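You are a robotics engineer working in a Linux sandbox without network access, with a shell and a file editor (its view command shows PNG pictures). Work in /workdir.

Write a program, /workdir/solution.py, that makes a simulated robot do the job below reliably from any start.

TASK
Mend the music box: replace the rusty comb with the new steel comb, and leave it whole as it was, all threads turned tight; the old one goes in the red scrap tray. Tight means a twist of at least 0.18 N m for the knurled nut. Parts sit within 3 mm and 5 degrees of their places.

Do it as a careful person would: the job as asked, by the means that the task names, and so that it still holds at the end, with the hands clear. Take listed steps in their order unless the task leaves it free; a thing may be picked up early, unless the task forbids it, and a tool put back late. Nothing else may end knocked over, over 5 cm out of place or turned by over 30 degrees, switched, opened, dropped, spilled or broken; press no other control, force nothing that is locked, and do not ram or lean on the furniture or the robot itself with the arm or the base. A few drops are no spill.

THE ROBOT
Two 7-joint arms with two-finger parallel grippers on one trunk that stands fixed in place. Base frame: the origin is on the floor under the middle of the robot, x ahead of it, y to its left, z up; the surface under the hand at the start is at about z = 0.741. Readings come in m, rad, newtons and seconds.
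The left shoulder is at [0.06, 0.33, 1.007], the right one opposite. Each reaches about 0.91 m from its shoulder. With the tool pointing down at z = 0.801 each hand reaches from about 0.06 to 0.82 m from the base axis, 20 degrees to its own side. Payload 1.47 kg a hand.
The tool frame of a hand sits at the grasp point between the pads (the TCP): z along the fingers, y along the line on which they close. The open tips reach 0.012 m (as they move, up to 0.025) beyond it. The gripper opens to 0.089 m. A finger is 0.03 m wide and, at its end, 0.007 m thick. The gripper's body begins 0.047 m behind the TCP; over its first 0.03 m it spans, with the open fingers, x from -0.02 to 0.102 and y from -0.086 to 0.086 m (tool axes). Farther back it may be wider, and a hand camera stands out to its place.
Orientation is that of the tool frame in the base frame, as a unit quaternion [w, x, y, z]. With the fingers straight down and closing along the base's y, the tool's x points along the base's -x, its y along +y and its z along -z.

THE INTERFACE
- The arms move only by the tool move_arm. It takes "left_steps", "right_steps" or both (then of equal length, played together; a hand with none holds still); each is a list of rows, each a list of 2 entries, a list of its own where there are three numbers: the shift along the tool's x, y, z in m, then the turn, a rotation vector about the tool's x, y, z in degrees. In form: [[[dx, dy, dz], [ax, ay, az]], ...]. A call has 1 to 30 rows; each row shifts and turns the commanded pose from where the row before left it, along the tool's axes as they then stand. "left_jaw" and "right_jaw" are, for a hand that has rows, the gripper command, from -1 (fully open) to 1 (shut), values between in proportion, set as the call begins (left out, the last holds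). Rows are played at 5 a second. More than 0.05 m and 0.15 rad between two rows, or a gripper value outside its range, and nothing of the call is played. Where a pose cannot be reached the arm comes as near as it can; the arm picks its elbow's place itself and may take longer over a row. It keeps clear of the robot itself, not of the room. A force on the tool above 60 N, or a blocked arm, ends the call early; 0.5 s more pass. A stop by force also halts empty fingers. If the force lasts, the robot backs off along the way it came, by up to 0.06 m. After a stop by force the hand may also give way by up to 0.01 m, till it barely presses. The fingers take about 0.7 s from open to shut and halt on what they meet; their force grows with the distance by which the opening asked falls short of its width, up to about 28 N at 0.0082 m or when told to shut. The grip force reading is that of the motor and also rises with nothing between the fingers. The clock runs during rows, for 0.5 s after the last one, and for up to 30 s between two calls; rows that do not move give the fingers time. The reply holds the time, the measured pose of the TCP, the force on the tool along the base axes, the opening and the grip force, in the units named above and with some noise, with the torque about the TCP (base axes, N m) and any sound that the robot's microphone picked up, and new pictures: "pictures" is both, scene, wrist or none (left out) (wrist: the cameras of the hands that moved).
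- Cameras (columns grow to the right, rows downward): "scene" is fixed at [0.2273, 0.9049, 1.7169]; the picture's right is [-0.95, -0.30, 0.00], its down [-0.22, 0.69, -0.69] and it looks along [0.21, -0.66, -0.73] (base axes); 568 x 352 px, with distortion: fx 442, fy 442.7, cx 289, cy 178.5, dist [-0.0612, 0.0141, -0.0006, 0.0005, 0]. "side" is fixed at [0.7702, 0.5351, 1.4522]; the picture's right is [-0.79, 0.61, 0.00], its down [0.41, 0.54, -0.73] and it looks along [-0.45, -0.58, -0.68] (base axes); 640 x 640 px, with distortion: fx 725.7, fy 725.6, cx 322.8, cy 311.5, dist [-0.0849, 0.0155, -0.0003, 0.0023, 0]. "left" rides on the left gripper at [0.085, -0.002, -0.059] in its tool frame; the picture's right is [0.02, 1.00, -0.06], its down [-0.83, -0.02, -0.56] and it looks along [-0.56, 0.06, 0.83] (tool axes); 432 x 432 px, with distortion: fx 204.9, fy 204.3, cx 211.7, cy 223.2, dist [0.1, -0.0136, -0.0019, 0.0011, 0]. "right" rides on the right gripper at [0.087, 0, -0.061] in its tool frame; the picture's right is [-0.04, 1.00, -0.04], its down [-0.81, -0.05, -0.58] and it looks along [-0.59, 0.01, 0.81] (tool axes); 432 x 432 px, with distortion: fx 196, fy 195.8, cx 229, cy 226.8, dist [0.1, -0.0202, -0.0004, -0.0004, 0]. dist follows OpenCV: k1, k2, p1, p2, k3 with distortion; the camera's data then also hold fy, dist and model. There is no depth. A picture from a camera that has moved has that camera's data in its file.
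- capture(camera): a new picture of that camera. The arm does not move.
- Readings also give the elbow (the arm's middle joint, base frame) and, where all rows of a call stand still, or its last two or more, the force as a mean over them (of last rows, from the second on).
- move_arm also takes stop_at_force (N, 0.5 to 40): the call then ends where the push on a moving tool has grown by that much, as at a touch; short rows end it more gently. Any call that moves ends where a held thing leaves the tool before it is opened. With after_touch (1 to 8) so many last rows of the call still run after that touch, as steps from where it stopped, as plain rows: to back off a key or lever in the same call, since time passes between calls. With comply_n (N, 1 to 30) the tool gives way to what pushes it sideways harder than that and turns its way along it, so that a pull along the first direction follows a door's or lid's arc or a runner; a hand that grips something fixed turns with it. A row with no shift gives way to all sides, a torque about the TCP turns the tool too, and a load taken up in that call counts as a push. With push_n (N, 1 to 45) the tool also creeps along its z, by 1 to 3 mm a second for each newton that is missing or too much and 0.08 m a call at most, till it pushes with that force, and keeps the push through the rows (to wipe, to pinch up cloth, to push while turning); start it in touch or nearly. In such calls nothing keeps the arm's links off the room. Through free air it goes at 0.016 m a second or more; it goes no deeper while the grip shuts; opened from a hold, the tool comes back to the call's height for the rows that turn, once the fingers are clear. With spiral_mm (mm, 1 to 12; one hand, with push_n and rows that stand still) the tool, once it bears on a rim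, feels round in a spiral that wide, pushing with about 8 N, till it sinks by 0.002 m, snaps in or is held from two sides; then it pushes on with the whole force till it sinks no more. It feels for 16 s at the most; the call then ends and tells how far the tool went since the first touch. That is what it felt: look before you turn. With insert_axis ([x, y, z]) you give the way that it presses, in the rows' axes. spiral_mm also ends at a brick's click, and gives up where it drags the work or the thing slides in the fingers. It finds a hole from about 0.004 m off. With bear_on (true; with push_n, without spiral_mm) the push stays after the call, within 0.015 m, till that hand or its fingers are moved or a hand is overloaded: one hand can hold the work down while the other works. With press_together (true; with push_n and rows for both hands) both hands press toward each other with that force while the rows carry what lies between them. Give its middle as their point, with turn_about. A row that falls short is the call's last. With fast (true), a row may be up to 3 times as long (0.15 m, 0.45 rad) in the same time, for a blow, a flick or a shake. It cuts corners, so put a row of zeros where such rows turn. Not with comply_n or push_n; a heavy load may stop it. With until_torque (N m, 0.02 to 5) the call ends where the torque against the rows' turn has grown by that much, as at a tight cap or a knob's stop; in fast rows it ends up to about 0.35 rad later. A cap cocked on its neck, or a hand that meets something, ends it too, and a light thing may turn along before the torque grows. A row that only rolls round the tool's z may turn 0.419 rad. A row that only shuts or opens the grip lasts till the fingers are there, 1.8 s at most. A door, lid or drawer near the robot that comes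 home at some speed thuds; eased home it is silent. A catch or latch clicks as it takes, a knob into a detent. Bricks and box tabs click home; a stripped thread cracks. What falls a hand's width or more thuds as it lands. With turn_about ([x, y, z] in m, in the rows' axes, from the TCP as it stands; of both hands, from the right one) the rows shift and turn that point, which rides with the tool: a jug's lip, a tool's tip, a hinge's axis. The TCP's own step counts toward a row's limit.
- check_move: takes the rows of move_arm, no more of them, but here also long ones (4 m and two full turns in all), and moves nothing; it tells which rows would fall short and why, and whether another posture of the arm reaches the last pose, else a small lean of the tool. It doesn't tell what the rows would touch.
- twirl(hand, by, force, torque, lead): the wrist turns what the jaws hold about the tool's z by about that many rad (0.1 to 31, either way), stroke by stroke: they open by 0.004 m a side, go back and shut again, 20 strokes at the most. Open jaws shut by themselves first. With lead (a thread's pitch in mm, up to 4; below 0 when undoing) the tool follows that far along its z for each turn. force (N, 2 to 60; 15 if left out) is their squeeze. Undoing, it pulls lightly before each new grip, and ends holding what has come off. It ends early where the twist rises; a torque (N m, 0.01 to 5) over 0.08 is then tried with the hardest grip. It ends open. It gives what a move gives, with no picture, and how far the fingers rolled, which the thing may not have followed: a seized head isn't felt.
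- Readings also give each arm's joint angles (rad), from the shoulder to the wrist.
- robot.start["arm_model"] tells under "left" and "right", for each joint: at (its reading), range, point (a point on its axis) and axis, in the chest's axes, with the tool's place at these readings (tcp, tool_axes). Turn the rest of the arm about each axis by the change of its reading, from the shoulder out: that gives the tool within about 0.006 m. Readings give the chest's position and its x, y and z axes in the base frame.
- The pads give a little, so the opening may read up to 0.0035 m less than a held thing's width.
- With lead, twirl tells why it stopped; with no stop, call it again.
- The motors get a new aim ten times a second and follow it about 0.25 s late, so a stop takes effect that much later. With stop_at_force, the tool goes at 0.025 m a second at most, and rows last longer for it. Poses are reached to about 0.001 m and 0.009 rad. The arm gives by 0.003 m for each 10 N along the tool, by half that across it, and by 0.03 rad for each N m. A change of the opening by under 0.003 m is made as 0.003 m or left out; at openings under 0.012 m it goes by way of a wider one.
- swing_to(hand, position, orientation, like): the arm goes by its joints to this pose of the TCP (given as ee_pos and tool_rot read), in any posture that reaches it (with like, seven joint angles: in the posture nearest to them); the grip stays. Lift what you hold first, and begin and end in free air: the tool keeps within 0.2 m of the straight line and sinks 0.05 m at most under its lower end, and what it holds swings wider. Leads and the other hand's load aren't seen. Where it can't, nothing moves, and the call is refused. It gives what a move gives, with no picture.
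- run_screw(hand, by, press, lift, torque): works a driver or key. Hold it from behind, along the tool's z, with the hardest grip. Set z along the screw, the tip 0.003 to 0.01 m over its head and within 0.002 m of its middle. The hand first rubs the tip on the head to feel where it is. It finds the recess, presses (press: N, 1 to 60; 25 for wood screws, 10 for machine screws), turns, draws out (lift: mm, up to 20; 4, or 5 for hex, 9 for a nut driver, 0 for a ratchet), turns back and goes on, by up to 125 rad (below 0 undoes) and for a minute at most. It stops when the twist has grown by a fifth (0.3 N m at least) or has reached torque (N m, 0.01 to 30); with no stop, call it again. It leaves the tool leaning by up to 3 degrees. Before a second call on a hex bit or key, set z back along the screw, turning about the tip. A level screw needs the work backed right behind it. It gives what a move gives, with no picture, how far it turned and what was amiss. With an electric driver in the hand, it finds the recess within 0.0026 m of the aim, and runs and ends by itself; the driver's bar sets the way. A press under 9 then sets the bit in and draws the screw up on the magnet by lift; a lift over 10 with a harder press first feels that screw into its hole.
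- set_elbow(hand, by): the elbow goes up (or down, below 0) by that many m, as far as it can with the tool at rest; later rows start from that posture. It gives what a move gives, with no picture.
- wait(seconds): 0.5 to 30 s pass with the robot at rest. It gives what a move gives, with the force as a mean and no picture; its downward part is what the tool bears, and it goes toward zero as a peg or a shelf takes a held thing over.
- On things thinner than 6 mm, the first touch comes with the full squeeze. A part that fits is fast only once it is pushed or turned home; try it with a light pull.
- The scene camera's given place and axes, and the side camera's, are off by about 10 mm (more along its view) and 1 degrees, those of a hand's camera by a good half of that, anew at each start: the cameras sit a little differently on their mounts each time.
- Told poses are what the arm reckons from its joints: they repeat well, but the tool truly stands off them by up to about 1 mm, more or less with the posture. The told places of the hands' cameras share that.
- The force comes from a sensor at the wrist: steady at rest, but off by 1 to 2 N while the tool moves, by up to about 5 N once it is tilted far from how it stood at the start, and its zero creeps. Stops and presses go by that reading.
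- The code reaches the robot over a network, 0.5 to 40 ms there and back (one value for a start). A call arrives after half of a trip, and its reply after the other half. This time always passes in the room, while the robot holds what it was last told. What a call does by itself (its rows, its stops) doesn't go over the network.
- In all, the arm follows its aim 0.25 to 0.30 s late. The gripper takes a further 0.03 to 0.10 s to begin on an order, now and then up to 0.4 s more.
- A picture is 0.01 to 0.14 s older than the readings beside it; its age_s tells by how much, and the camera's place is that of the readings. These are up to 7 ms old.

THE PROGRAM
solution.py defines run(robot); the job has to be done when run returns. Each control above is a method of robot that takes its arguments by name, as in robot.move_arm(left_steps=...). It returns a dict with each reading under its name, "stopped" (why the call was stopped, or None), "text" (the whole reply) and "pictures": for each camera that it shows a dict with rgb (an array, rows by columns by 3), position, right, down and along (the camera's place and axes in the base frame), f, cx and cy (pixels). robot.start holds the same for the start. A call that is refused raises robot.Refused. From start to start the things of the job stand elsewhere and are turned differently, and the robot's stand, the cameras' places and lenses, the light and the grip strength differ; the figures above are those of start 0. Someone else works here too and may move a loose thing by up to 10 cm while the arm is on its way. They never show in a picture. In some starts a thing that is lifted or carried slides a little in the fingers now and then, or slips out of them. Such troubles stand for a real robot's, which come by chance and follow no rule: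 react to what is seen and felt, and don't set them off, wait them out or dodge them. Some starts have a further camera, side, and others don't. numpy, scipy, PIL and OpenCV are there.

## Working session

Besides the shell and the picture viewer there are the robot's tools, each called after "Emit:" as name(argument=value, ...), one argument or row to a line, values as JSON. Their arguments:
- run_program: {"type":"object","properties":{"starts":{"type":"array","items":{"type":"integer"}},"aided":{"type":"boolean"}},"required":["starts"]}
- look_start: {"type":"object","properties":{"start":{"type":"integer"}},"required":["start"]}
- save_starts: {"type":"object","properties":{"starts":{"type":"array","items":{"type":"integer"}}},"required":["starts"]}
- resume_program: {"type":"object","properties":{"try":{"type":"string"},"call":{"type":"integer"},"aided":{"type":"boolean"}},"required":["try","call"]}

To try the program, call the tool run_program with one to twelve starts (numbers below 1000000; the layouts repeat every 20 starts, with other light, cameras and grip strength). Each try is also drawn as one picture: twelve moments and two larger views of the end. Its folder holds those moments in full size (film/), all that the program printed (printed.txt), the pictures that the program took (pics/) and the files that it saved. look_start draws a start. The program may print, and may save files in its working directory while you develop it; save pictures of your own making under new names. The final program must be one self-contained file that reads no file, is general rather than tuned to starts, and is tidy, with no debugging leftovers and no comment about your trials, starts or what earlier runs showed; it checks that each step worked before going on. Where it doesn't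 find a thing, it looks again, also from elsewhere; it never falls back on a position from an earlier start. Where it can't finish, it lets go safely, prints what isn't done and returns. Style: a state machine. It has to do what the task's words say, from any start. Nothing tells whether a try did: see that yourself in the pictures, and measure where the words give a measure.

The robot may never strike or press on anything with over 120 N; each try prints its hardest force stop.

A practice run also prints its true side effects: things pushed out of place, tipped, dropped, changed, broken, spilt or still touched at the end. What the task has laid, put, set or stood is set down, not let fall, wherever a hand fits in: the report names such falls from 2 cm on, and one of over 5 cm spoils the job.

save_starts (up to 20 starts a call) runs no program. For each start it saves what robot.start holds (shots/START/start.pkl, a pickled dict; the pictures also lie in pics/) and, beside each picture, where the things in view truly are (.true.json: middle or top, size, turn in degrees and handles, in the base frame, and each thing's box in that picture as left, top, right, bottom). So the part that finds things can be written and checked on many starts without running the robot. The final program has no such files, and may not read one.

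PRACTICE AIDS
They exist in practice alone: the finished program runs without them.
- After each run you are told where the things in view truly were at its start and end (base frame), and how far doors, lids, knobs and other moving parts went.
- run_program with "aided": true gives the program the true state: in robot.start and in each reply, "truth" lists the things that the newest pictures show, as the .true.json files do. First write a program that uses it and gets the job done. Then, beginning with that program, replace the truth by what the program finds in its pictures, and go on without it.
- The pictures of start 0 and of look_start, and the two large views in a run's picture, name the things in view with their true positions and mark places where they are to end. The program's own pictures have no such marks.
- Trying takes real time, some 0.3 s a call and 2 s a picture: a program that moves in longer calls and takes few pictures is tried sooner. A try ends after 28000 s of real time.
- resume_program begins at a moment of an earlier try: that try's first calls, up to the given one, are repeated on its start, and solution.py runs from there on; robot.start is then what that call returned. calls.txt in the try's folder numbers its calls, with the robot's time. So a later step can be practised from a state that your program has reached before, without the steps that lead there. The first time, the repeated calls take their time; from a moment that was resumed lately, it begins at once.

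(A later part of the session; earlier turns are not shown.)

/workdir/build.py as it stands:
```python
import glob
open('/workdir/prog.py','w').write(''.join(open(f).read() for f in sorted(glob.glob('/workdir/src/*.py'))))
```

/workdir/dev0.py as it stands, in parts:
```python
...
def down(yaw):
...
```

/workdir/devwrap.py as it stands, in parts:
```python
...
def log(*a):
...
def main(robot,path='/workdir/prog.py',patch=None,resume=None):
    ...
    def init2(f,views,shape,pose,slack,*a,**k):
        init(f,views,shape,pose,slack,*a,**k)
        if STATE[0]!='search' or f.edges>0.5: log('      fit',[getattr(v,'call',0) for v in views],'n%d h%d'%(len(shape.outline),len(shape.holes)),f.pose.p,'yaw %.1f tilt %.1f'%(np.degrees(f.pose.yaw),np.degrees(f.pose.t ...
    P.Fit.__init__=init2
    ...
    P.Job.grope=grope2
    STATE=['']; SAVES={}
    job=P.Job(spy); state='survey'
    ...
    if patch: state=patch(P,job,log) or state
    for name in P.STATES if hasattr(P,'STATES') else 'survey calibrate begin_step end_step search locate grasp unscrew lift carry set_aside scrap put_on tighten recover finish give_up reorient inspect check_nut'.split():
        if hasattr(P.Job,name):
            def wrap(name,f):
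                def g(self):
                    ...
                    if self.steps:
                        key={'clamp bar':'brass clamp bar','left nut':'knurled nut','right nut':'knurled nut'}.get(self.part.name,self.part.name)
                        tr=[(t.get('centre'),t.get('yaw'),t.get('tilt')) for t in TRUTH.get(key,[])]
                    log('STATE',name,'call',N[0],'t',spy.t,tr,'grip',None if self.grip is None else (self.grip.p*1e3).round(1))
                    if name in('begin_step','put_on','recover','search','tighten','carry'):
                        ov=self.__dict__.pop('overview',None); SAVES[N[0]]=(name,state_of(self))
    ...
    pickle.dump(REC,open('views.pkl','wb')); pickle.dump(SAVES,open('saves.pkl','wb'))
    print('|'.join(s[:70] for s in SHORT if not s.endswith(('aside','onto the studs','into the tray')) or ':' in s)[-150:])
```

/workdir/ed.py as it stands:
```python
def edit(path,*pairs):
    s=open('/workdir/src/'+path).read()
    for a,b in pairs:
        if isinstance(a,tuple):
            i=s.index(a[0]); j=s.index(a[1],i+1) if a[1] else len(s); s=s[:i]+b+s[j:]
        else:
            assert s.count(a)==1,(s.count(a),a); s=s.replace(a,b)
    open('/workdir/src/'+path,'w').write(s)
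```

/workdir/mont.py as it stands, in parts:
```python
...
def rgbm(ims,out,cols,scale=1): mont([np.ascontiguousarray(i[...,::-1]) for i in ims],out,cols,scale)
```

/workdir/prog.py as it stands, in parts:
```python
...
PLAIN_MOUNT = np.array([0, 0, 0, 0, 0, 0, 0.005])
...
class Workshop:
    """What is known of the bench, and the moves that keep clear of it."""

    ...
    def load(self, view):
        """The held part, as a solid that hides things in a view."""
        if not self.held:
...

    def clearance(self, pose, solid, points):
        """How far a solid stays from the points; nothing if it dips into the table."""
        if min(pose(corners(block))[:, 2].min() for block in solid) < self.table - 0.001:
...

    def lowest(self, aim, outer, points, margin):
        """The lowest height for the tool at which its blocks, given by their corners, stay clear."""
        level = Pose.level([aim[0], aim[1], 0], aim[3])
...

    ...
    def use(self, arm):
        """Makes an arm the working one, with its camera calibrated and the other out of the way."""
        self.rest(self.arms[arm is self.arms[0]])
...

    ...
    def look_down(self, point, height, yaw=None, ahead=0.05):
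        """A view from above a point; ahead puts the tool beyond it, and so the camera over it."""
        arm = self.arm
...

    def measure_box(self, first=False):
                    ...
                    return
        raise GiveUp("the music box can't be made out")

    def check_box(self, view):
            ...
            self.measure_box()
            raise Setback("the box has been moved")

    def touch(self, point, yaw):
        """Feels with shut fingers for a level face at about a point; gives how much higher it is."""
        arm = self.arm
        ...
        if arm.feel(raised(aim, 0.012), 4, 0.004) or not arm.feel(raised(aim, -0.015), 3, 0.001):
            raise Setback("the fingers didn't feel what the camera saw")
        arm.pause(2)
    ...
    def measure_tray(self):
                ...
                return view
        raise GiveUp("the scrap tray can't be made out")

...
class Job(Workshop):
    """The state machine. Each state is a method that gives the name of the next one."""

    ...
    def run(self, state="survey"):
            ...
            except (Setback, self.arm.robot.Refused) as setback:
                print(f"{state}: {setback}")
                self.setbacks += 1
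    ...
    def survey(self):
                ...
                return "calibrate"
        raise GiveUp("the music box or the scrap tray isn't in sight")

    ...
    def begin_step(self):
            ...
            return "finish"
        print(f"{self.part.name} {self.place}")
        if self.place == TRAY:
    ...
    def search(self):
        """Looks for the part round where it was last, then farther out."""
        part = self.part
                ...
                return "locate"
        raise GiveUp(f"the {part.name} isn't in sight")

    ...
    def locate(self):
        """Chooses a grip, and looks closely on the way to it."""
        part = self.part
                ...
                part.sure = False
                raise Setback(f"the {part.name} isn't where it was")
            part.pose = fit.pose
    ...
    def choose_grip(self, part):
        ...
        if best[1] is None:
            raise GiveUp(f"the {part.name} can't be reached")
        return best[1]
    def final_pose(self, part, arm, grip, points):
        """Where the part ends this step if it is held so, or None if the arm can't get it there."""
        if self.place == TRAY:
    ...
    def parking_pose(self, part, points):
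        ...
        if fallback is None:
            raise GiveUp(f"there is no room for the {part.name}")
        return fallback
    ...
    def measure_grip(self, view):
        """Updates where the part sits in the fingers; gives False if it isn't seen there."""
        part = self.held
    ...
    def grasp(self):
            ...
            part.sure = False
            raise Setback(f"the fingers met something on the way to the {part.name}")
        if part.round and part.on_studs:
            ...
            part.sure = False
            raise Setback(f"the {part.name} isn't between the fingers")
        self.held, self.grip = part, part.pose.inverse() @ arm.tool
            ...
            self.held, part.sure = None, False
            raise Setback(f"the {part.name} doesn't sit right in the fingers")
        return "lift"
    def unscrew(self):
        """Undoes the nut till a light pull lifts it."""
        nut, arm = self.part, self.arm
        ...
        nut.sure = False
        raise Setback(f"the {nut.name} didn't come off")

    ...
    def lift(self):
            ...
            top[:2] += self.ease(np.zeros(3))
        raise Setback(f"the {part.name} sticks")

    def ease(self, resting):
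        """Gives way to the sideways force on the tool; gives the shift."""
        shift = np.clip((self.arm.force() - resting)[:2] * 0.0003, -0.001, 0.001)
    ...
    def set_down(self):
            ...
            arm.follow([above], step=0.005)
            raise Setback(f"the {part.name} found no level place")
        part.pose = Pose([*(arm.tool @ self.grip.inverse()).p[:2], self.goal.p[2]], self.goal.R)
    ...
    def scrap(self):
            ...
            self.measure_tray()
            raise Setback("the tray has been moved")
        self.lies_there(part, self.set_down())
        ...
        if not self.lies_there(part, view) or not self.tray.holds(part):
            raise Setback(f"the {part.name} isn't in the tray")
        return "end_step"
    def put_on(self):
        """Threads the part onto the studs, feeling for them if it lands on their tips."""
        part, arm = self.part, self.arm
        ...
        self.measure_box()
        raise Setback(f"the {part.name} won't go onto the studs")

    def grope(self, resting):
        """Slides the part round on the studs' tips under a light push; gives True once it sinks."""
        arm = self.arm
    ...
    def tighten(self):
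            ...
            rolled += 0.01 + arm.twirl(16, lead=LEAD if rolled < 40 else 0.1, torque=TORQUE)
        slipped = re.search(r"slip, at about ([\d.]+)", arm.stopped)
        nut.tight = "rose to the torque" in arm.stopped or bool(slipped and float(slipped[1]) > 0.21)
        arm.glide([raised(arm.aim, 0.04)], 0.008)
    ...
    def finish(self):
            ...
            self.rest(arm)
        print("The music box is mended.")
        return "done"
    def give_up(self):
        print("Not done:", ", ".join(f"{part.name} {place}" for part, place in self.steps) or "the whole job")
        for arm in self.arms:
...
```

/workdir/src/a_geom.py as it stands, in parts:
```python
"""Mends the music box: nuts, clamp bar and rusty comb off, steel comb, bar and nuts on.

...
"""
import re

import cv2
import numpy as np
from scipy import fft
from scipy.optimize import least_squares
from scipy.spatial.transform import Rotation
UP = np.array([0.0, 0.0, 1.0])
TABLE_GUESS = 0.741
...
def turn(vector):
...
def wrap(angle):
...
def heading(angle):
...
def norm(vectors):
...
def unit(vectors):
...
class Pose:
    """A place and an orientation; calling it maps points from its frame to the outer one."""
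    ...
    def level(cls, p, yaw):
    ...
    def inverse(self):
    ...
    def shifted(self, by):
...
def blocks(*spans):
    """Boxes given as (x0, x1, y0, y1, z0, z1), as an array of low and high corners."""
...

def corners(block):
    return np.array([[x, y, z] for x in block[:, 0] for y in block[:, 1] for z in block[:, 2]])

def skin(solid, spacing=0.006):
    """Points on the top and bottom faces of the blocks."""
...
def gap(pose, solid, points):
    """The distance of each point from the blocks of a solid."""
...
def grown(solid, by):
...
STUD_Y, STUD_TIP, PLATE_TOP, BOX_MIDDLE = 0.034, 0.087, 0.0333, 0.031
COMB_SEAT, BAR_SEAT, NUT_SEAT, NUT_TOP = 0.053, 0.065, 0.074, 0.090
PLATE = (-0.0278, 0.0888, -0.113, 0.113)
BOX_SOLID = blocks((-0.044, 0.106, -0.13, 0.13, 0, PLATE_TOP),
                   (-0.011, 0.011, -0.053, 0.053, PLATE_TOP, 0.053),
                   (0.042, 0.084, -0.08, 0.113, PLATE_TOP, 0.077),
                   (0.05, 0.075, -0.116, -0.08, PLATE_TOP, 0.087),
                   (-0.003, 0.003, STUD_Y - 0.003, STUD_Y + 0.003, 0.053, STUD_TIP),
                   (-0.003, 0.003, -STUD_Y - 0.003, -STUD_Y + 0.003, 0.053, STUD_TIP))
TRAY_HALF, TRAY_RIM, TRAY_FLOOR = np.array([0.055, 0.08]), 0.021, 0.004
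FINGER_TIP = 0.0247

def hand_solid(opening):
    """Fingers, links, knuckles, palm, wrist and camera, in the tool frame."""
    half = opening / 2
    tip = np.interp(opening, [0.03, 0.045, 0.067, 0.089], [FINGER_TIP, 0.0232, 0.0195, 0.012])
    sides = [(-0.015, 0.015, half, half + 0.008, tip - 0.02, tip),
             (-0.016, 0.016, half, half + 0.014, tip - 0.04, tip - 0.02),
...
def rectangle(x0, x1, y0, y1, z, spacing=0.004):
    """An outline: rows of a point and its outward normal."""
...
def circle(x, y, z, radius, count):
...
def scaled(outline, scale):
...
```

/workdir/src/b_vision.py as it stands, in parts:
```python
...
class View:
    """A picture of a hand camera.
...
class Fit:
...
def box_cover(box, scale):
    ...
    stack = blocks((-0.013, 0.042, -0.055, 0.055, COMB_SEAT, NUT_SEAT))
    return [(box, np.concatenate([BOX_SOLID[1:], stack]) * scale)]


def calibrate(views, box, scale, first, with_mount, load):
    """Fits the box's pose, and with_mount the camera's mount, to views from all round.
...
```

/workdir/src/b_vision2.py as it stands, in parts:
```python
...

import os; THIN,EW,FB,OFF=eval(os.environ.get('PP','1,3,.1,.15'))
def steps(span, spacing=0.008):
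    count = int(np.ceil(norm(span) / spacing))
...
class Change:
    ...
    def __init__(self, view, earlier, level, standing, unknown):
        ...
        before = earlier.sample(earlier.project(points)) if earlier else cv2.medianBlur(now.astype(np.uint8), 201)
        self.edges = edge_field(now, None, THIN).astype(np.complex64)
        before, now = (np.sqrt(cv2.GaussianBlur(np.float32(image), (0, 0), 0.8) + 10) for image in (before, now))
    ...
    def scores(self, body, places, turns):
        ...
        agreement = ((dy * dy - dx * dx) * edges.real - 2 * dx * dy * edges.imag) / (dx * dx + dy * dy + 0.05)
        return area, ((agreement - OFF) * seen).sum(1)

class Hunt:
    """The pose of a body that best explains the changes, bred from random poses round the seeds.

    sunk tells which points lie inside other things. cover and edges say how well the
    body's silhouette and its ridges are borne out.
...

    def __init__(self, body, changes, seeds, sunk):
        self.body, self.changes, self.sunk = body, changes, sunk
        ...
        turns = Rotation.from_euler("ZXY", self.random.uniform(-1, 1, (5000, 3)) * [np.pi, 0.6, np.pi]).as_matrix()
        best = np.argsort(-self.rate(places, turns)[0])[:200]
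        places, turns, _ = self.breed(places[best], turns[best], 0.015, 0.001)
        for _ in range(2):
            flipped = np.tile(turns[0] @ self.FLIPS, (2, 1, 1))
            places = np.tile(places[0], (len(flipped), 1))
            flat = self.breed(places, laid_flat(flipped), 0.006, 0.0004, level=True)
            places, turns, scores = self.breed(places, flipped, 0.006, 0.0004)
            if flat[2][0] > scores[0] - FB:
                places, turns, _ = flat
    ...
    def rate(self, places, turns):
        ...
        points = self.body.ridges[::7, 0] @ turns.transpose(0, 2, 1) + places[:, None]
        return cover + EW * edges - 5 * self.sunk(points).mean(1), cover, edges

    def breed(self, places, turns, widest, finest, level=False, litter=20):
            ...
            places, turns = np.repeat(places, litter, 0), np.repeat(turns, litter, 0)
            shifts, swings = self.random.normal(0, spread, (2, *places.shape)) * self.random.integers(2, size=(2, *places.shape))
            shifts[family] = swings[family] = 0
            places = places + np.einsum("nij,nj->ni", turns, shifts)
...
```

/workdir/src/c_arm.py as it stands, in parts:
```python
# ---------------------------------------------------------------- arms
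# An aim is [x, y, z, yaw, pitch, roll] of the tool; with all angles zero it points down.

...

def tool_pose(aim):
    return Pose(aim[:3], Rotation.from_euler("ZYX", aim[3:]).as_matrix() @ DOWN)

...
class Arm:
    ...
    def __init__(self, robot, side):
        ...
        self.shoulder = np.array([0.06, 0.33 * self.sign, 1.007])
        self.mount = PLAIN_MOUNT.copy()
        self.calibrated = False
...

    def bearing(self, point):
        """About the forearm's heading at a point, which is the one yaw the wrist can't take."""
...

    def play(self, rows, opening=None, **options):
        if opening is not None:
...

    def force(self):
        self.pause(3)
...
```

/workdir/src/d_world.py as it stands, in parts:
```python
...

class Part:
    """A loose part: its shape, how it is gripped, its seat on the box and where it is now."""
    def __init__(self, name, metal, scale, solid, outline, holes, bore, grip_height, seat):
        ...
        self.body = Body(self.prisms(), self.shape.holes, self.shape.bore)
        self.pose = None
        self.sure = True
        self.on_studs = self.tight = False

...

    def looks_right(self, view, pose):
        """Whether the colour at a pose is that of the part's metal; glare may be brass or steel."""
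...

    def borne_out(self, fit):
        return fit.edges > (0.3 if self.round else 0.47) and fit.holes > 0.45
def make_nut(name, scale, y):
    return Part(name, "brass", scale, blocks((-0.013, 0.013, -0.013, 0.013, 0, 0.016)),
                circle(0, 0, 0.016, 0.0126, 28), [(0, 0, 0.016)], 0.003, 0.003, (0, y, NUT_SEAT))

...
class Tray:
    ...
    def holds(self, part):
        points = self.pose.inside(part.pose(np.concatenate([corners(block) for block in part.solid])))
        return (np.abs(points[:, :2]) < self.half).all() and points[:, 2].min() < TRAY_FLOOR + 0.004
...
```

```bash
cd /workdir && python3 - <<'E'
from ed import edit
edit('b_vision2.py',("edge_field(now, None, THIN)","edge_field(now, None, thinning=2)"),("cover + EW * edges","cover + 6 * edges"),("scores[0] - FB:","scores[0] - 0.15:"),("(agreement - OFF)","(agreement - 0.08)"),("import os; THIN,EW,FB,OFF=eval(os.environ.get('PP','1,3,.1,.15'))\n",""))
E
python3 lv.py 012:15 24 33 T | cut -c1-260; python3 - <<'E'
import glob,re,numpy as np
rows=[]
for f in sorted(glob.glob('/workdir/runs/01[12]*/log.txt')):
    prev=None
    for l in open(f):
        if not l.strip().startswith('#'): continue
        p=np.array(eval(re.search(r' p (\[[^\]]*\])',l)[1])); j=np.array(re.search(r' j \[([^\]]*)\]',l)[1].split(),float)
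        if ' twirl ' in l: rows.append((f[14:-8],l.split()[0],"'by': -" in l,((p-prev[0])*1e3).round(1).tolist(),prev[1].tolist(),j.tolist(),re.sub(r'\[.*?(rolled|$)','',l[l.index(']',l.index(' j ['))+1:])[:70].strip()))
        prev=(p,j)
print(len(rows))
for r in rows:
    if 'start15' not in r[0] and (abs(r[4][0]-r[5][0])>0.35 or np.hypot(*r[3][:2])>2 or (r[2] and r[3][2]<-1) or r[3][2]<-4.5): print(r)
E
```

```text
 #24 49.0 l n5 p [.4396 -.0605 .8767] F [.1 .0 -.4] T [-.01 .01 .0] w .0119 j [.7 .3 .1 -1.2] 
NOTE rise 3.6
 #25 49.7 l n1 pic p [.4394 -.0601 .8763] F [.03 .06 -.37] T [-.01 .0 .0] w .0119 j [.7 .3 .1 -1.2] 
STATE begin_step call 25 t 49.7 [([.452 -.031 .812] -114.0 0) ([.425 -.089 .813] 3.0 0)] grip None
SAY left nut aside
STATE locate call 25 t 49.7 [([.452 -.031 .812] -114.0 0) ([.425 -.089 .813] 3.0 0)] grip None
 #26 51.5 l n4 {jaw: .1298} p [.4524 -.0306 .8778] F [.2 -.1 -.2] T [.0 .04 .0] w .0389 j [.7 .3 .1 -1.2] 
 #27 52.3 l n1 pic p [.4523 -.0309 .8776] F [.21 -.02 -.06] T [.01 .02 .0] w .0389 j [.7 .3 .1 -1.2] 
 fit [27] n170 h0 [.439 -.0603 .7348] yaw -24.5 tilt .0 d [-0. 0. 0.] e .87 h .00
STATE grasp call 27 t 52.3 [([.452 -.031 .812] -114.0 0) ([.425 -.089 .813] 3.0 0)] grip [0. 0. 27.7]
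 #28 53.1 l n1 p [.4523 -.0309 .8777] F [.2 .0 .0] T [.0 .03 .0] w .0389 j [.7 .3 .1 -1.2] 
 #29 56.0 l n12 {saf: 5} p [.4529 -.0309 .8334] F [.1 .1 .0] T [-.03 .01 .01] w .0389 j [.7 .4 .1 -1.2] 
STATE unscrew call 29 t 56.0 [([.452 -.031 .812] -114.0 0) ([.425 -.089 .813] 3.0 0)] grip [0. 0. 27.7]
 #30 99.3 twirl l n0 {by: -16 force: 20 lead: -1.1} p [.4539 -.0284 .8267] F [.0 .05 -.05] T [-.02 -.01 .0] w .0371 j [1.6 .6 -.9 2.6] it turns too hard or the strokes slip at about .96 N m [rolled: -4.573 strokes: 6]
 #31 100.9 l n4 {jaw: 1.0} p [.4539 -.0284 .8267] F [-.11 .02 .24] T [-.07 -.08 -.07] w .0244 j [1.6 .6 -.9 2.6] 
 #32 102.1 l n3 p [.4539 -.0284 .8267] F [-.1 -.02 .39] T [.02 .1 .0] w .0244 j [1.6 .6 -.9 2.6] 
 #33 103.6 l n7 {saf: 7} p [.4539 -.0284 .8267] F [-.2 .4 -.1] T [-.04 .16 -.1] w .0244 j [1.6 .6 -.9 2.6] TOUCH5
216
('011_start0', '#30', True, [0.5, -0.8, 2.1], [1.0, 0.0, -0.3, -0.9], [0.5, 0.0, 0.1, 2.5], ": -16.005', 'strokes: 6']")
('011_start0', '#198', False, [0.0, -0.4, -3.5], [1.2, -0.0, -0.6, -0.6], [0.5, 0.0, 0.1, -0.9], ": 16.005', 'strokes: 7']")
('011_start21', '#30', True, [-0.5, 0.3, 3.4], [0.8, -0.0, 0.0, -1.1], [0.4, -0.1, 0.4, 2.4], ": -16.005', 'strokes: 6']")
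('011_start23', '#30', True, [0.3, -0.5, 2.4], [0.9, 0.2, -0.4, -1.0], [1.4, 0.2, -0.8, 2.3], ": -16.005', 'strokes: 6']")
('011_start23', '#37', True, [-0.9, 0.0, 5.2], [1.3, 0.2, -0.8, 2.6], [1.8, 0.5, -1.3, 3.0], "it has come off its thread and is still held : -3.84', 'strokes: 2']")
('011_start25', '#37', True, [-2.1, 1.0, 6.5], [0.7, 0.2, 0.1, 2.6], [0.6, 0.2, 0.3, 1.3], "it has come off its thread and is still held : -6.004', 'strokes: 5']")
('011_start25', '#50', True, [0.0, 0.7, 2.5], [0.5, 0.4, 0.4, 0.2], [0.9, 0.4, -0.1, 2.7], ": -15.184', 'strokes: 6']")
('011_start25', '#220', False, [0.4, -0.6, -1.8], [1.2, 0.0, -0.5, -2.0], [0.7, 0.0, 0.1, 1.5], ": 16.005', 'strokes: 6']")
('011_start26', '#30', True, [0.5, -0.1, 2.7], [0.9, -0.2, -0.1, -0.7], [0.2, -0.3, 0.6, 2.4], ": -16.005', 'strokes: 6']")
('011_start26', '#63', True, [0.3, -0.7, 2.4], [0.5, -0.1, 0.4, -0.7], [-0.3, -0.2, 1.2, 2.5], ": -16.005', 'strokes: 6']")
('011_start27', '#30', True, [0.0, 0.3, 3.0], [0.9, -0.1, -0.4, -0.7], [0.4, -0.1, 0.2, 2.6], ": -15.882', 'strokes: 6']")
('011_start31', '#64', True, [0.3, 0.5, 3.9], [0.5, 0.7, 0.5, -1.4], [0.9, 0.7, -0.1, 1.8], ": -16.005', 'strokes: 6']")
('011_start32', '#58', True, [0.1, 1.2, 2.8], [0.6, 0.3, -0.2, -1.5], [1.0, 0.4, -0.6, 1.8], ": -16.005', 'strokes: 6']")
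('011_start32', '#208', False, [1.4, 1.0, -1.6], [0.7, 0.3, -0.4, -1.7], [0.1, 0.3, 0.2, -1.9], ": 16.005', 'strokes: 6']")
('011_start32', '#244', False, [0.4, 0.5, -7.1], [0.1, 0.3, 0.4, -1.4], [-0.1, 0.4, 0.6, -1.6], ": 16.005', 'strokes: 7']")
('011_start38', '#65', True, [-0.2, -0.9, 3.1], [0.1, 0.2, 0.4, -0.2], [0.5, 0.1, 0.1, 2.7], ": -15.533', 'strokes: 6']")
('012_start1', '#30', True, [-0.2, -0.5, 4.1], [1.1, -0.0, -0.3, -1.0], [0.5, -0.1, 0.3, 2.4], ": -16.005', 'strokes: 6']")
('012_start13', '#32', True, [-0.6, 0.2, 7.3], [1.0, 0.2, -0.7, 1.6], [1.4, 0.3, -1.1, 3.1], "it has come off its thread and is still held : -14.137', 'strokes: 6'")
('012_start4', '#30', True, [0.7, 0.2, 2.3], [1.1, -0.1, -0.4, -0.2], [0.5, -0.1, 0.2, 2.7], ": -15.533', 'strokes: 6']")
('012_start4', '#66', True, [0.1, -0.6, 3.5], [0.2, 0.2, 0.5, -0.1], [0.6, 0.1, 0.2, 2.6], ": -15.359', 'strokes: 6']")
('012_start8', '#42', True, [0.1, 0.0, 3.1], [0.8, -0.2, -0.4, -1.1], [0.2, -0.2, 0.3, 2.2], ": -16.005', 'strokes: 6']")
('012_start8', '#61', True, [0.0, 0.4, 5.1], [-0.3, -0.3, 0.8, 1.7], [-0.8, -0.5, 1.2, 3.0], "it has come off its thread and is still held : -4.712', 'strokes: 3']")
```

```bash
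cd /workdir && cp -r src src_v1b && python3 - <<'E'
from ed import edit
edit('c_arm.py',
("# An aim is [x, y, z, yaw, pitch, roll] of the tool; with all angles zero it points down.",
 "# An aim is the tool's x, y, z, its yaw, and its lean from straight down (a turn about x and y)."),
('''def tool_pose(aim):
    return Pose(aim[:3], Rotation.from_euler("ZYX", aim[3:]).as_matrix() @ DOWN)''',
'''def lean(aim):
    return turn([*aim[4:], 0])


def tool_pose(aim):
    return Pose(aim[:3], lean(aim) @ turn(UP * aim[3]) @ DOWN)'''),
("        self.mount = PLAIN_MOUNT","        self.elbow = np.array([0.08, 0.42 * self.sign, 1.27])\n        self.mount = PLAIN_MOUNT"),
(("    def bearing(","    def play("),'''    def forearm(self, aim):
        """About the forearm's direction, as it is with the tool's lean taken out."""
        return unit(drawn_back(aim, WRIST)[:3] - self.elbow) @ lean(aim)

    def twist(self, aim):
        """The wrist's turn from the one yaw that it can't take."""
        x, y, _ = self.forearm(aim)
        return self.sign * (aim[3] - np.arctan2(y, x))

    def twisted(self, aim, twist):
        return aim + [0, 0, 0, self.sign * (twist - self.twist(aim)), 0, 0]

    def aim_at(self, tool, twist=np.pi):
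        """The aim for a tool pose, its yaw unwrapped around the given twist of the wrist."""
        swing = unit(np.cross(tool.R[:, 2], UP)) * (np.pi - tool.tilt)
        aim = np.r_[tool.p, Pose(R=turn(-swing) @ tool.R).yaw, swing[:2]]
        return self.twisted(aim, twist + wrap(self.twist(aim) - twist))

    def measured(self):
        return self.aim_at(self.tool, self.read("joint angles")[6] + np.pi)

    def reaches(self, aim, spare=0.0):
        wrist = drawn_back(aim, WRIST)[:3] - self.shoulder
        out, leaning = norm(wrist[:2]), norm(aim[4:])
        return (out > 0.2 and np.hypot(out - 0.076, wrist[2]) < 0.62 and self.forearm(aim)[2] > -0.87
                and abs(self.twist(aim) - np.pi) < 2.75 - 0.4 * leaning - spare)

    def upright(self, point, yaw):
        """An aim pointing down at a point, as near to the yaw as the wrist allows."""
        aim = np.r_[point, yaw, 0, 0]
        return self.twisted(aim, np.clip(self.twist(aim) % (2 * np.pi), 0.5, 2 * np.pi - 0.5))

'''),
("STILL = ","WRIST = 0.25\nSTILL = "))
edit('a_geom.py',("TRAY_HALF, TRAY_RIM, TRAY_FLOOR = np.array([0.055, 0.08]), 0.021, 0.004","TRAY_RIM, TRAY_FLOOR = 0.021, 0.004"),
('''def hand_solid(opening):''','''def finger_tip(opening):
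    return np.interp(opening, [0.03, 0.045, 0.067, 0.089], [FINGER_TIP, 0.0232, 0.0195, 0.012])


def hand_solid(opening):'''),
("""    half = opening / 2
    tip = np.interp(opening, [0.03, 0.045, 0.067, 0.089], [FINGER_TIP, 0.0232, 0.0195, 0.012])
""","    half, tip = opening / 2, finger_tip(opening)\n"))
E
python3 build.py; python3 - <<'E'
from vw import *
C=pickle.load(open('cases.pkl','rb')); c=C[14]; box=Pose.level(*c['box'][:2]); s=c['box'][2]
ims=[]
for j in (1,3,4,5):
    v=mk(c['views'][j]); im=None
    for y,r,col in ((-0.063,0.02,(0,255,0)),(0.08,0.02,(0,255,0)),(0,0.02,(0,255,0))):
        a=np.linspace(0,2*np.pi,30); im=draw(v,box(np.c_[0.0625+r*np.cos(a),y+0*a,0.056+r*np.sin(a)]*s),col,im=im)
    for b in BOX_SOLID[2:4]: im=draw(v,box(rectangle(b[0,0],b[1,0],b[0,1],b[1,1],b[1,2])[:,:3]*s),(255,0,255),im=im)
    for z in (0,0.0333): im=draw(v,box(rectangle(-.044,.106,-.13,.13,z)[:,:3]*s),(0,255,255),im=im)
    ims.append(im[0:600,80:780])
rgbm(ims,'v/a.png',2,1)
E
```

```text
(no output)
```

View /workdir/v/a.png

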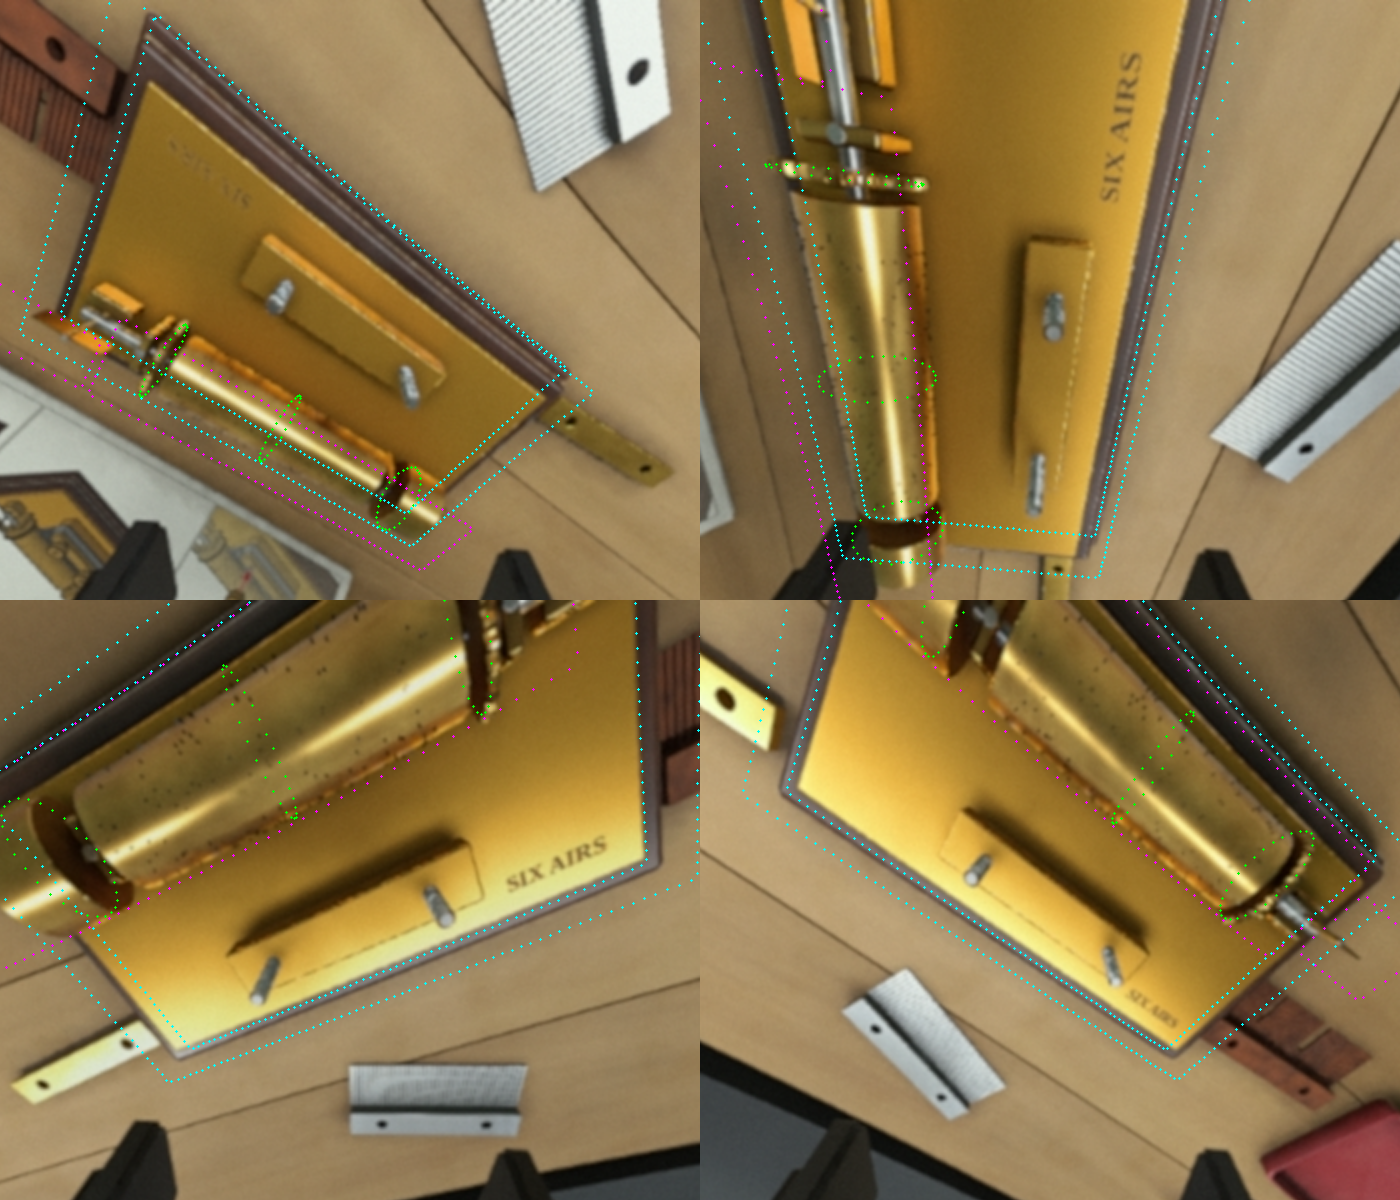

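```bash
cd /workdir && python3 - <<'E'
from ed import edit
edit('a_geom.py',(("BOX_SOLID = ","                   (0.05, 0.075"),'''BOX_SOLID = blocks((-0.044, 0.106, -0.13, 0.13, 0, 0.021),
                   (-0.035, 0.097, -0.121, 0.121, 0.01, PLATE_TOP),
                   (-0.011, 0.011, -0.053, 0.053, 0.025, 0.053),
                   (0.043, 0.083, -0.08, 0.113, PLATE_TOP, 0.068),
                   (0.051, 0.075, -0.08, 0.113, 0.06, 0.077),
'''))
edit('b_vision.py',("BOX_SOLID[1:], stack","grown(BOX_SOLID[2:], 0.002), stack"))
edit('b_vision2.py',("changes, seeds, sunk):","changes, seeds, hints, sunk):"),
("""        best = np.argsort(-self.rate(places, turns)[0])[:200]""","""        for number, hint in enumerate(hints):
            places[number], turns[number] = hint(body.middle), hint.R
        best = np.argsort(-self.rate(places, turns)[0])[:200]"""),
("""            flipped = np.tile(turns[0] @ self.FLIPS, (2, 1, 1))
""","""            flipped = np.tile(turns[0] @ self.FLIPS, (2, 1, 1))
            flipped = np.r_[flipped, Rotation.random(32, self.random).as_matrix()]
"""),
("round the seeds.\n","round the seeds\n    and from the hinted poses.\n"),
("""            shifts, swings = self.random.normal(0, spread, (2, *places.shape)) * self.random.integers(2, size=(2, *places.shape))
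""","""            moves = self.random.normal(0, spread, (2, *places.shape))
            shifts, swings = moves * self.random.integers(2, size=moves.shape)
"""))
edit('d_world.py',("class Part:",'''class Grip:
    """A way to hold a part: the tool's pose in its frame and the width between the pads.

    With an upright grip the part can be set down the right way up.
    """

    def __init__(self, tips, approach, closing, width, cost, upright=True):
        approach, closing = np.array(approach, float), np.array(closing, float)
        self.pose = Pose(tips - approach * finger_tip(width), np.c_[np.cross(closing, approach), closing, approach])
        self.width, self.cost, self.upright = width, cost, upright


class Part:'''),
("        self.pose = None\n","        self.grips = sorted([*self.top_grips(), *self.other_grips()], key=lambda grip: grip.cost)\n        self.pose = None\n"),
("self.on_studs = self.tight = False","self.on_studs = self.tight = self.fallen = False"),
("    def looks_right(",'''    def top_grips(self):
        """The grips from above; those at the middle and at full depth cost nothing."""
        for angle, slide, rise in product(np.radians(range(0, 360, 15) if self.round else (90, -90)),
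                                          (0, 0.008, -0.008) if self.round else SLIDES,
                                          (0, (0.35 if self.round else 0.2) * self.height)):
            yield Grip(slide * heading(angle) + UP * (self.grip_height + rise), -UP, heading(angle + np.pi / 2),
                       self.width, 20 * abs(slide) + 60 * rise)

    def other_grips(self):
        """The grips for a part that lies on its side or on its back."""
        if self.round:
            for angle in np.radians(range(0, 360, 15)):
                closing = heading(angle + np.pi / 2)
                yield Grip(UP * 0.4 * self.height, UP, closing, 0.62 * self.width, 2, False)
                slant = turn(closing * np.radians(-62))
                yield Grip(UP * 0.75 * self.height - slant @ (UP * 0.0035 + heading(angle) * 0.004), -slant @ UP,
                           closing, self.width, 1.5)
            return
        back, front = self.solid[0, 0, 0], self.solid[-1, 1, 0]
        for slide, way in product(SLIDES, (1, -1)):
            cost = 2.5 - 12 * abs(slide)
            for side, depth in product((1, -1), (0.003, -0.002)):
                yield Grip([side * depth, slide, self.height / 2], [side, 0, 0], way * UP, self.height,
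                           cost - 60 * depth, False)
            if self.toothed:
                yield Grip([(back + front) / 2, slide, 0.7 * self.height], UP, [way, 0, 0], front - back, cost, False)

    def points(self, pose=None):
        return (pose or self.pose)(self.body.ridges[:, 0] + self.body.middle)

    @property
    def middle(self):
        return self.pose(self.body.middle)

    def looks_right('''),
("0.003, 0.003, (0, y, NUT_SEAT)","0.003, 0.0045, (0, y, NUT_SEAT)"),
("class Grip:","SLIDES = (0, 0.012, -0.012, 0.024, -0.024, 0.037, -0.037)\n\n\nclass Grip:"),
("self.pose.inside(part.pose(np.concatenate([corners(block) for block in part.solid])))","self.pose.inside(part.points())"))
edit('a_geom.py',("import re\n","import re\nfrom itertools import product\n"),
('''def corners(block):
    return np.array([[x, y, z] for x in block[:, 0] for y in block[:, 1] for z in block[:, 2]])''','''def corners(solid):
    return np.array([list(product(*block.T)) for block in solid])'''))
E
cat > src/e_job.py <<'E'


# ---------------------------------------------------------------- the workshop

class Workshop:
    """What is known of the bench, and the moves that keep clear of it."""

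    ROUND_TRIP = ((20, 0.19, 0.02), (90, 0.2, 0), (90, 0.145, 0.02), (150, 0.16, 0.03), (210, 0.2, 0.02),
                  (270, 0.18, 0.01))

    def __init__(self, robot):
        self.arms = [Arm(robot, "left"), Arm(robot, "right")]
        self.box = self.scale = self.tray = self.bench = None
        self.parts = []
        self.arm = self.arms[0]
        self.held = None
        self.grip = None

    @property
    def table(self):
        return self.box.p[2]

    @property
    def held_pose(self):
        return self.arm.tool @ self.grip.inverse()

    def other(self, arm):
        return self.arms[arm is self.arms[0]]

    def place_box(self, box):
        self.box = box
        for part in self.parts:
            if part.on_studs:
                part.pose = box @ part.seat

    def solids(self, without=None):
        parts = [(part.pose, part.solid) for part in self.parts
                 if part.pose is not None and part not in (without, self.held)]
        return [(self.box, BOX_SOLID * self.scale), (self.tray.pose, self.tray.solid)] + parts

    def obstacles(self, without=None):
        return np.concatenate([pose(skin(solid)) for pose, solid in self.solids(without)] + [self.bench.leaflet])

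    def sunk(self, points, without, depth=0.004):
        """Which points lie that deep in the table or in a thing."""
        inside = points[..., 2] < self.table - depth / 2
        for pose, solid in self.solids(without):
            core = grown(solid[np.ptp(solid, axis=1).min(1) > 2 * depth], -depth)
            if len(core):
                inside |= gap(pose, core, points) == 0
        return inside

    def load(self, view):
        """The held part, as a solid that hides things in a view."""
        return [(view.tool @ self.grip.inverse(), grown(self.held.solid, 0.004))] if self.held else []

    def clearance(self, pose, solid, points):
        """How far a solid stays from the points; nothing if it dips into the table."""
        if pose(corners(solid))[..., 2].min() < self.table - 0.0015:
            return 0.0
        near = points[norm(points[:, :2] - pose.p[:2]) < (0.15 if pose.R[2, 2] ** 2 > 0.95 else 0.33)]
        return gap(pose, solid, near).min(initial=1.0)

    def lowest(self, aim, outer, points, margin):
        """The lowest height for the tool at which its blocks, given by their corners, stay clear."""
        level = Pose.level([aim[0], aim[1], 0], aim[3])
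        outer = level.inside(tool_pose(np.r_[aim[:2], 0, aim[3:]])(outer))
        low, high = outer.min(1) - margin, outer.max(1) + margin
        points = level.inside(points[norm(points[:, :2] - aim[:2]) < np.abs(outer[..., :2]).max() * 1.5 + margin])
        under = ((points[:, None, :2] > low[:, :2]) & (points[:, None, :2] < high[:, :2])).all(-1)
        return (np.where(under, points[:, None, 2], 0).max(0, initial=self.table) - low[:, 2]).max()

    def floor(self, aims, opening=None):
        """The lowest safe height of the tool at each aim."""
        outer, margin = corners(hand_solid(max(self.arm.opening, opening or 0))), 0.02
        if self.held:
            outer, margin = np.r_[outer, self.grip.inside(corners(self.held.solid))], 0.009
        points = self.obstacles()
        return np.array([self.lowest(aim, outer, points, margin) for aim in aims])

    def way(self, aims, opening=None):
        """A path through the aims that rises over what is in the way; with a part it keeps low."""
        legs = []
        for start, goal in zip([self.arm.aim, *aims], aims):
            change = goal - start
            leg = np.linspace(start, goal, int(max(norm(change[:2]) / 0.012, np.abs(change[3:]).sum() / 0.1)) + 2)
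            height = np.maximum(leg[:, 2].min() if self.held else leg[:, 2],
                                maximum_filter1d(self.floor(leg, opening), 3))
            leg[:, 2] = np.minimum(np.maximum.accumulate(height), np.maximum.accumulate(height[::-1])[::-1])
            legs.append(leg)
        return np.concatenate(legs)

    def travel(self, *aims, opening=None):
        path = self.way(aims, opening)
        if path[0, 2] > self.arm.aim[2] + 0.004:
            self.arm.follow(path[:1], step=0.012)
        self.arm.glide([*path[1:], aims[-1]], 0.012 if self.held else 0.02, opening)

    def withdraw(self, arm):
        """Takes an empty hand back along its fingers and up, out of the work."""
        back = drawn_back(arm.aim, 0.05)
        arm.glide([back, raised(back, max(self.table + 0.16 - back[2], 0))], 0.01)

    def rest(self, arm):
        goal = arm.upright([0.3, 0.42 * arm.sign, self.table + 0.3], 0.6 * arm.sign)
        if norm(arm.aim[:3] - goal[:3]) > 0.02:
            working, held = self.arm, self.held
            self.arm, self.held = arm, None
            try:
                self.withdraw(arm)
                self.travel(goal)
                arm.unwind()
            finally:
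                self.arm, self.held = working, held

    def use(self, arm):
        """Makes an arm the working one, with its camera calibrated and the other out of the way."""
        self.rest(self.other(arm))
        self.arm = arm
        if not arm.calibrated:
            self.measure_box()

    def nearest_arm(self, point):
        return min(self.arms, key=lambda arm: norm((point - arm.shoulder)[:2]) - 0.12 * (arm is self.arm))

    def look_down(self, point, height, yaw=None, ahead=0.05):
        """A view from above a point; ahead puts the tool beyond it, and so the camera over it."""
        arm = self.arm
        yaw = arm.upright(point, arm.aim[3] if yaw is None else yaw)[3]
        goal = arm.upright(point + UP * height + ahead * heading(yaw), yaw)
        for _ in range(20):
            if arm.reaches(goal):
                break
            outward = goal[:3] - arm.shoulder
            step = unit(outward * [1, 1, 0]) * (0.015 if norm(outward[:2]) < 0.4 else -0.015)
            goal = arm.upright(goal[:3] + step, yaw)
        goal[2] = max(goal[2], *self.floor([goal], 0.089))
        self.travel(goal, opening=None if self.held else 0.089)
        return arm.look()

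    def spot_box(self, attempt, first):
        """Finds the box roughly, from high up; gives the view, or None."""
        middle = self.box((BOX_MIDDLE * self.scale, 0, 0))
        view = self.look_down(middle, 0.26 + 0.02 * attempt, self.box.yaw + self.arm.sign * (0.4 + 0.8 * attempt), 0)
        box, scale, score = find_box([view], middle, 0.28)
        if score < 0.4:
            return None
        if np.cos(box.yaw - self.box.yaw) < 0:
            box = half_turned(box, scale)
        if first:
            self.scale = scale
        self.place_box(box @ Pose((BOX_MIDDLE * (scale - self.scale), 0, 0)))
        return view

    def measure_box(self, first=False, moved=False):
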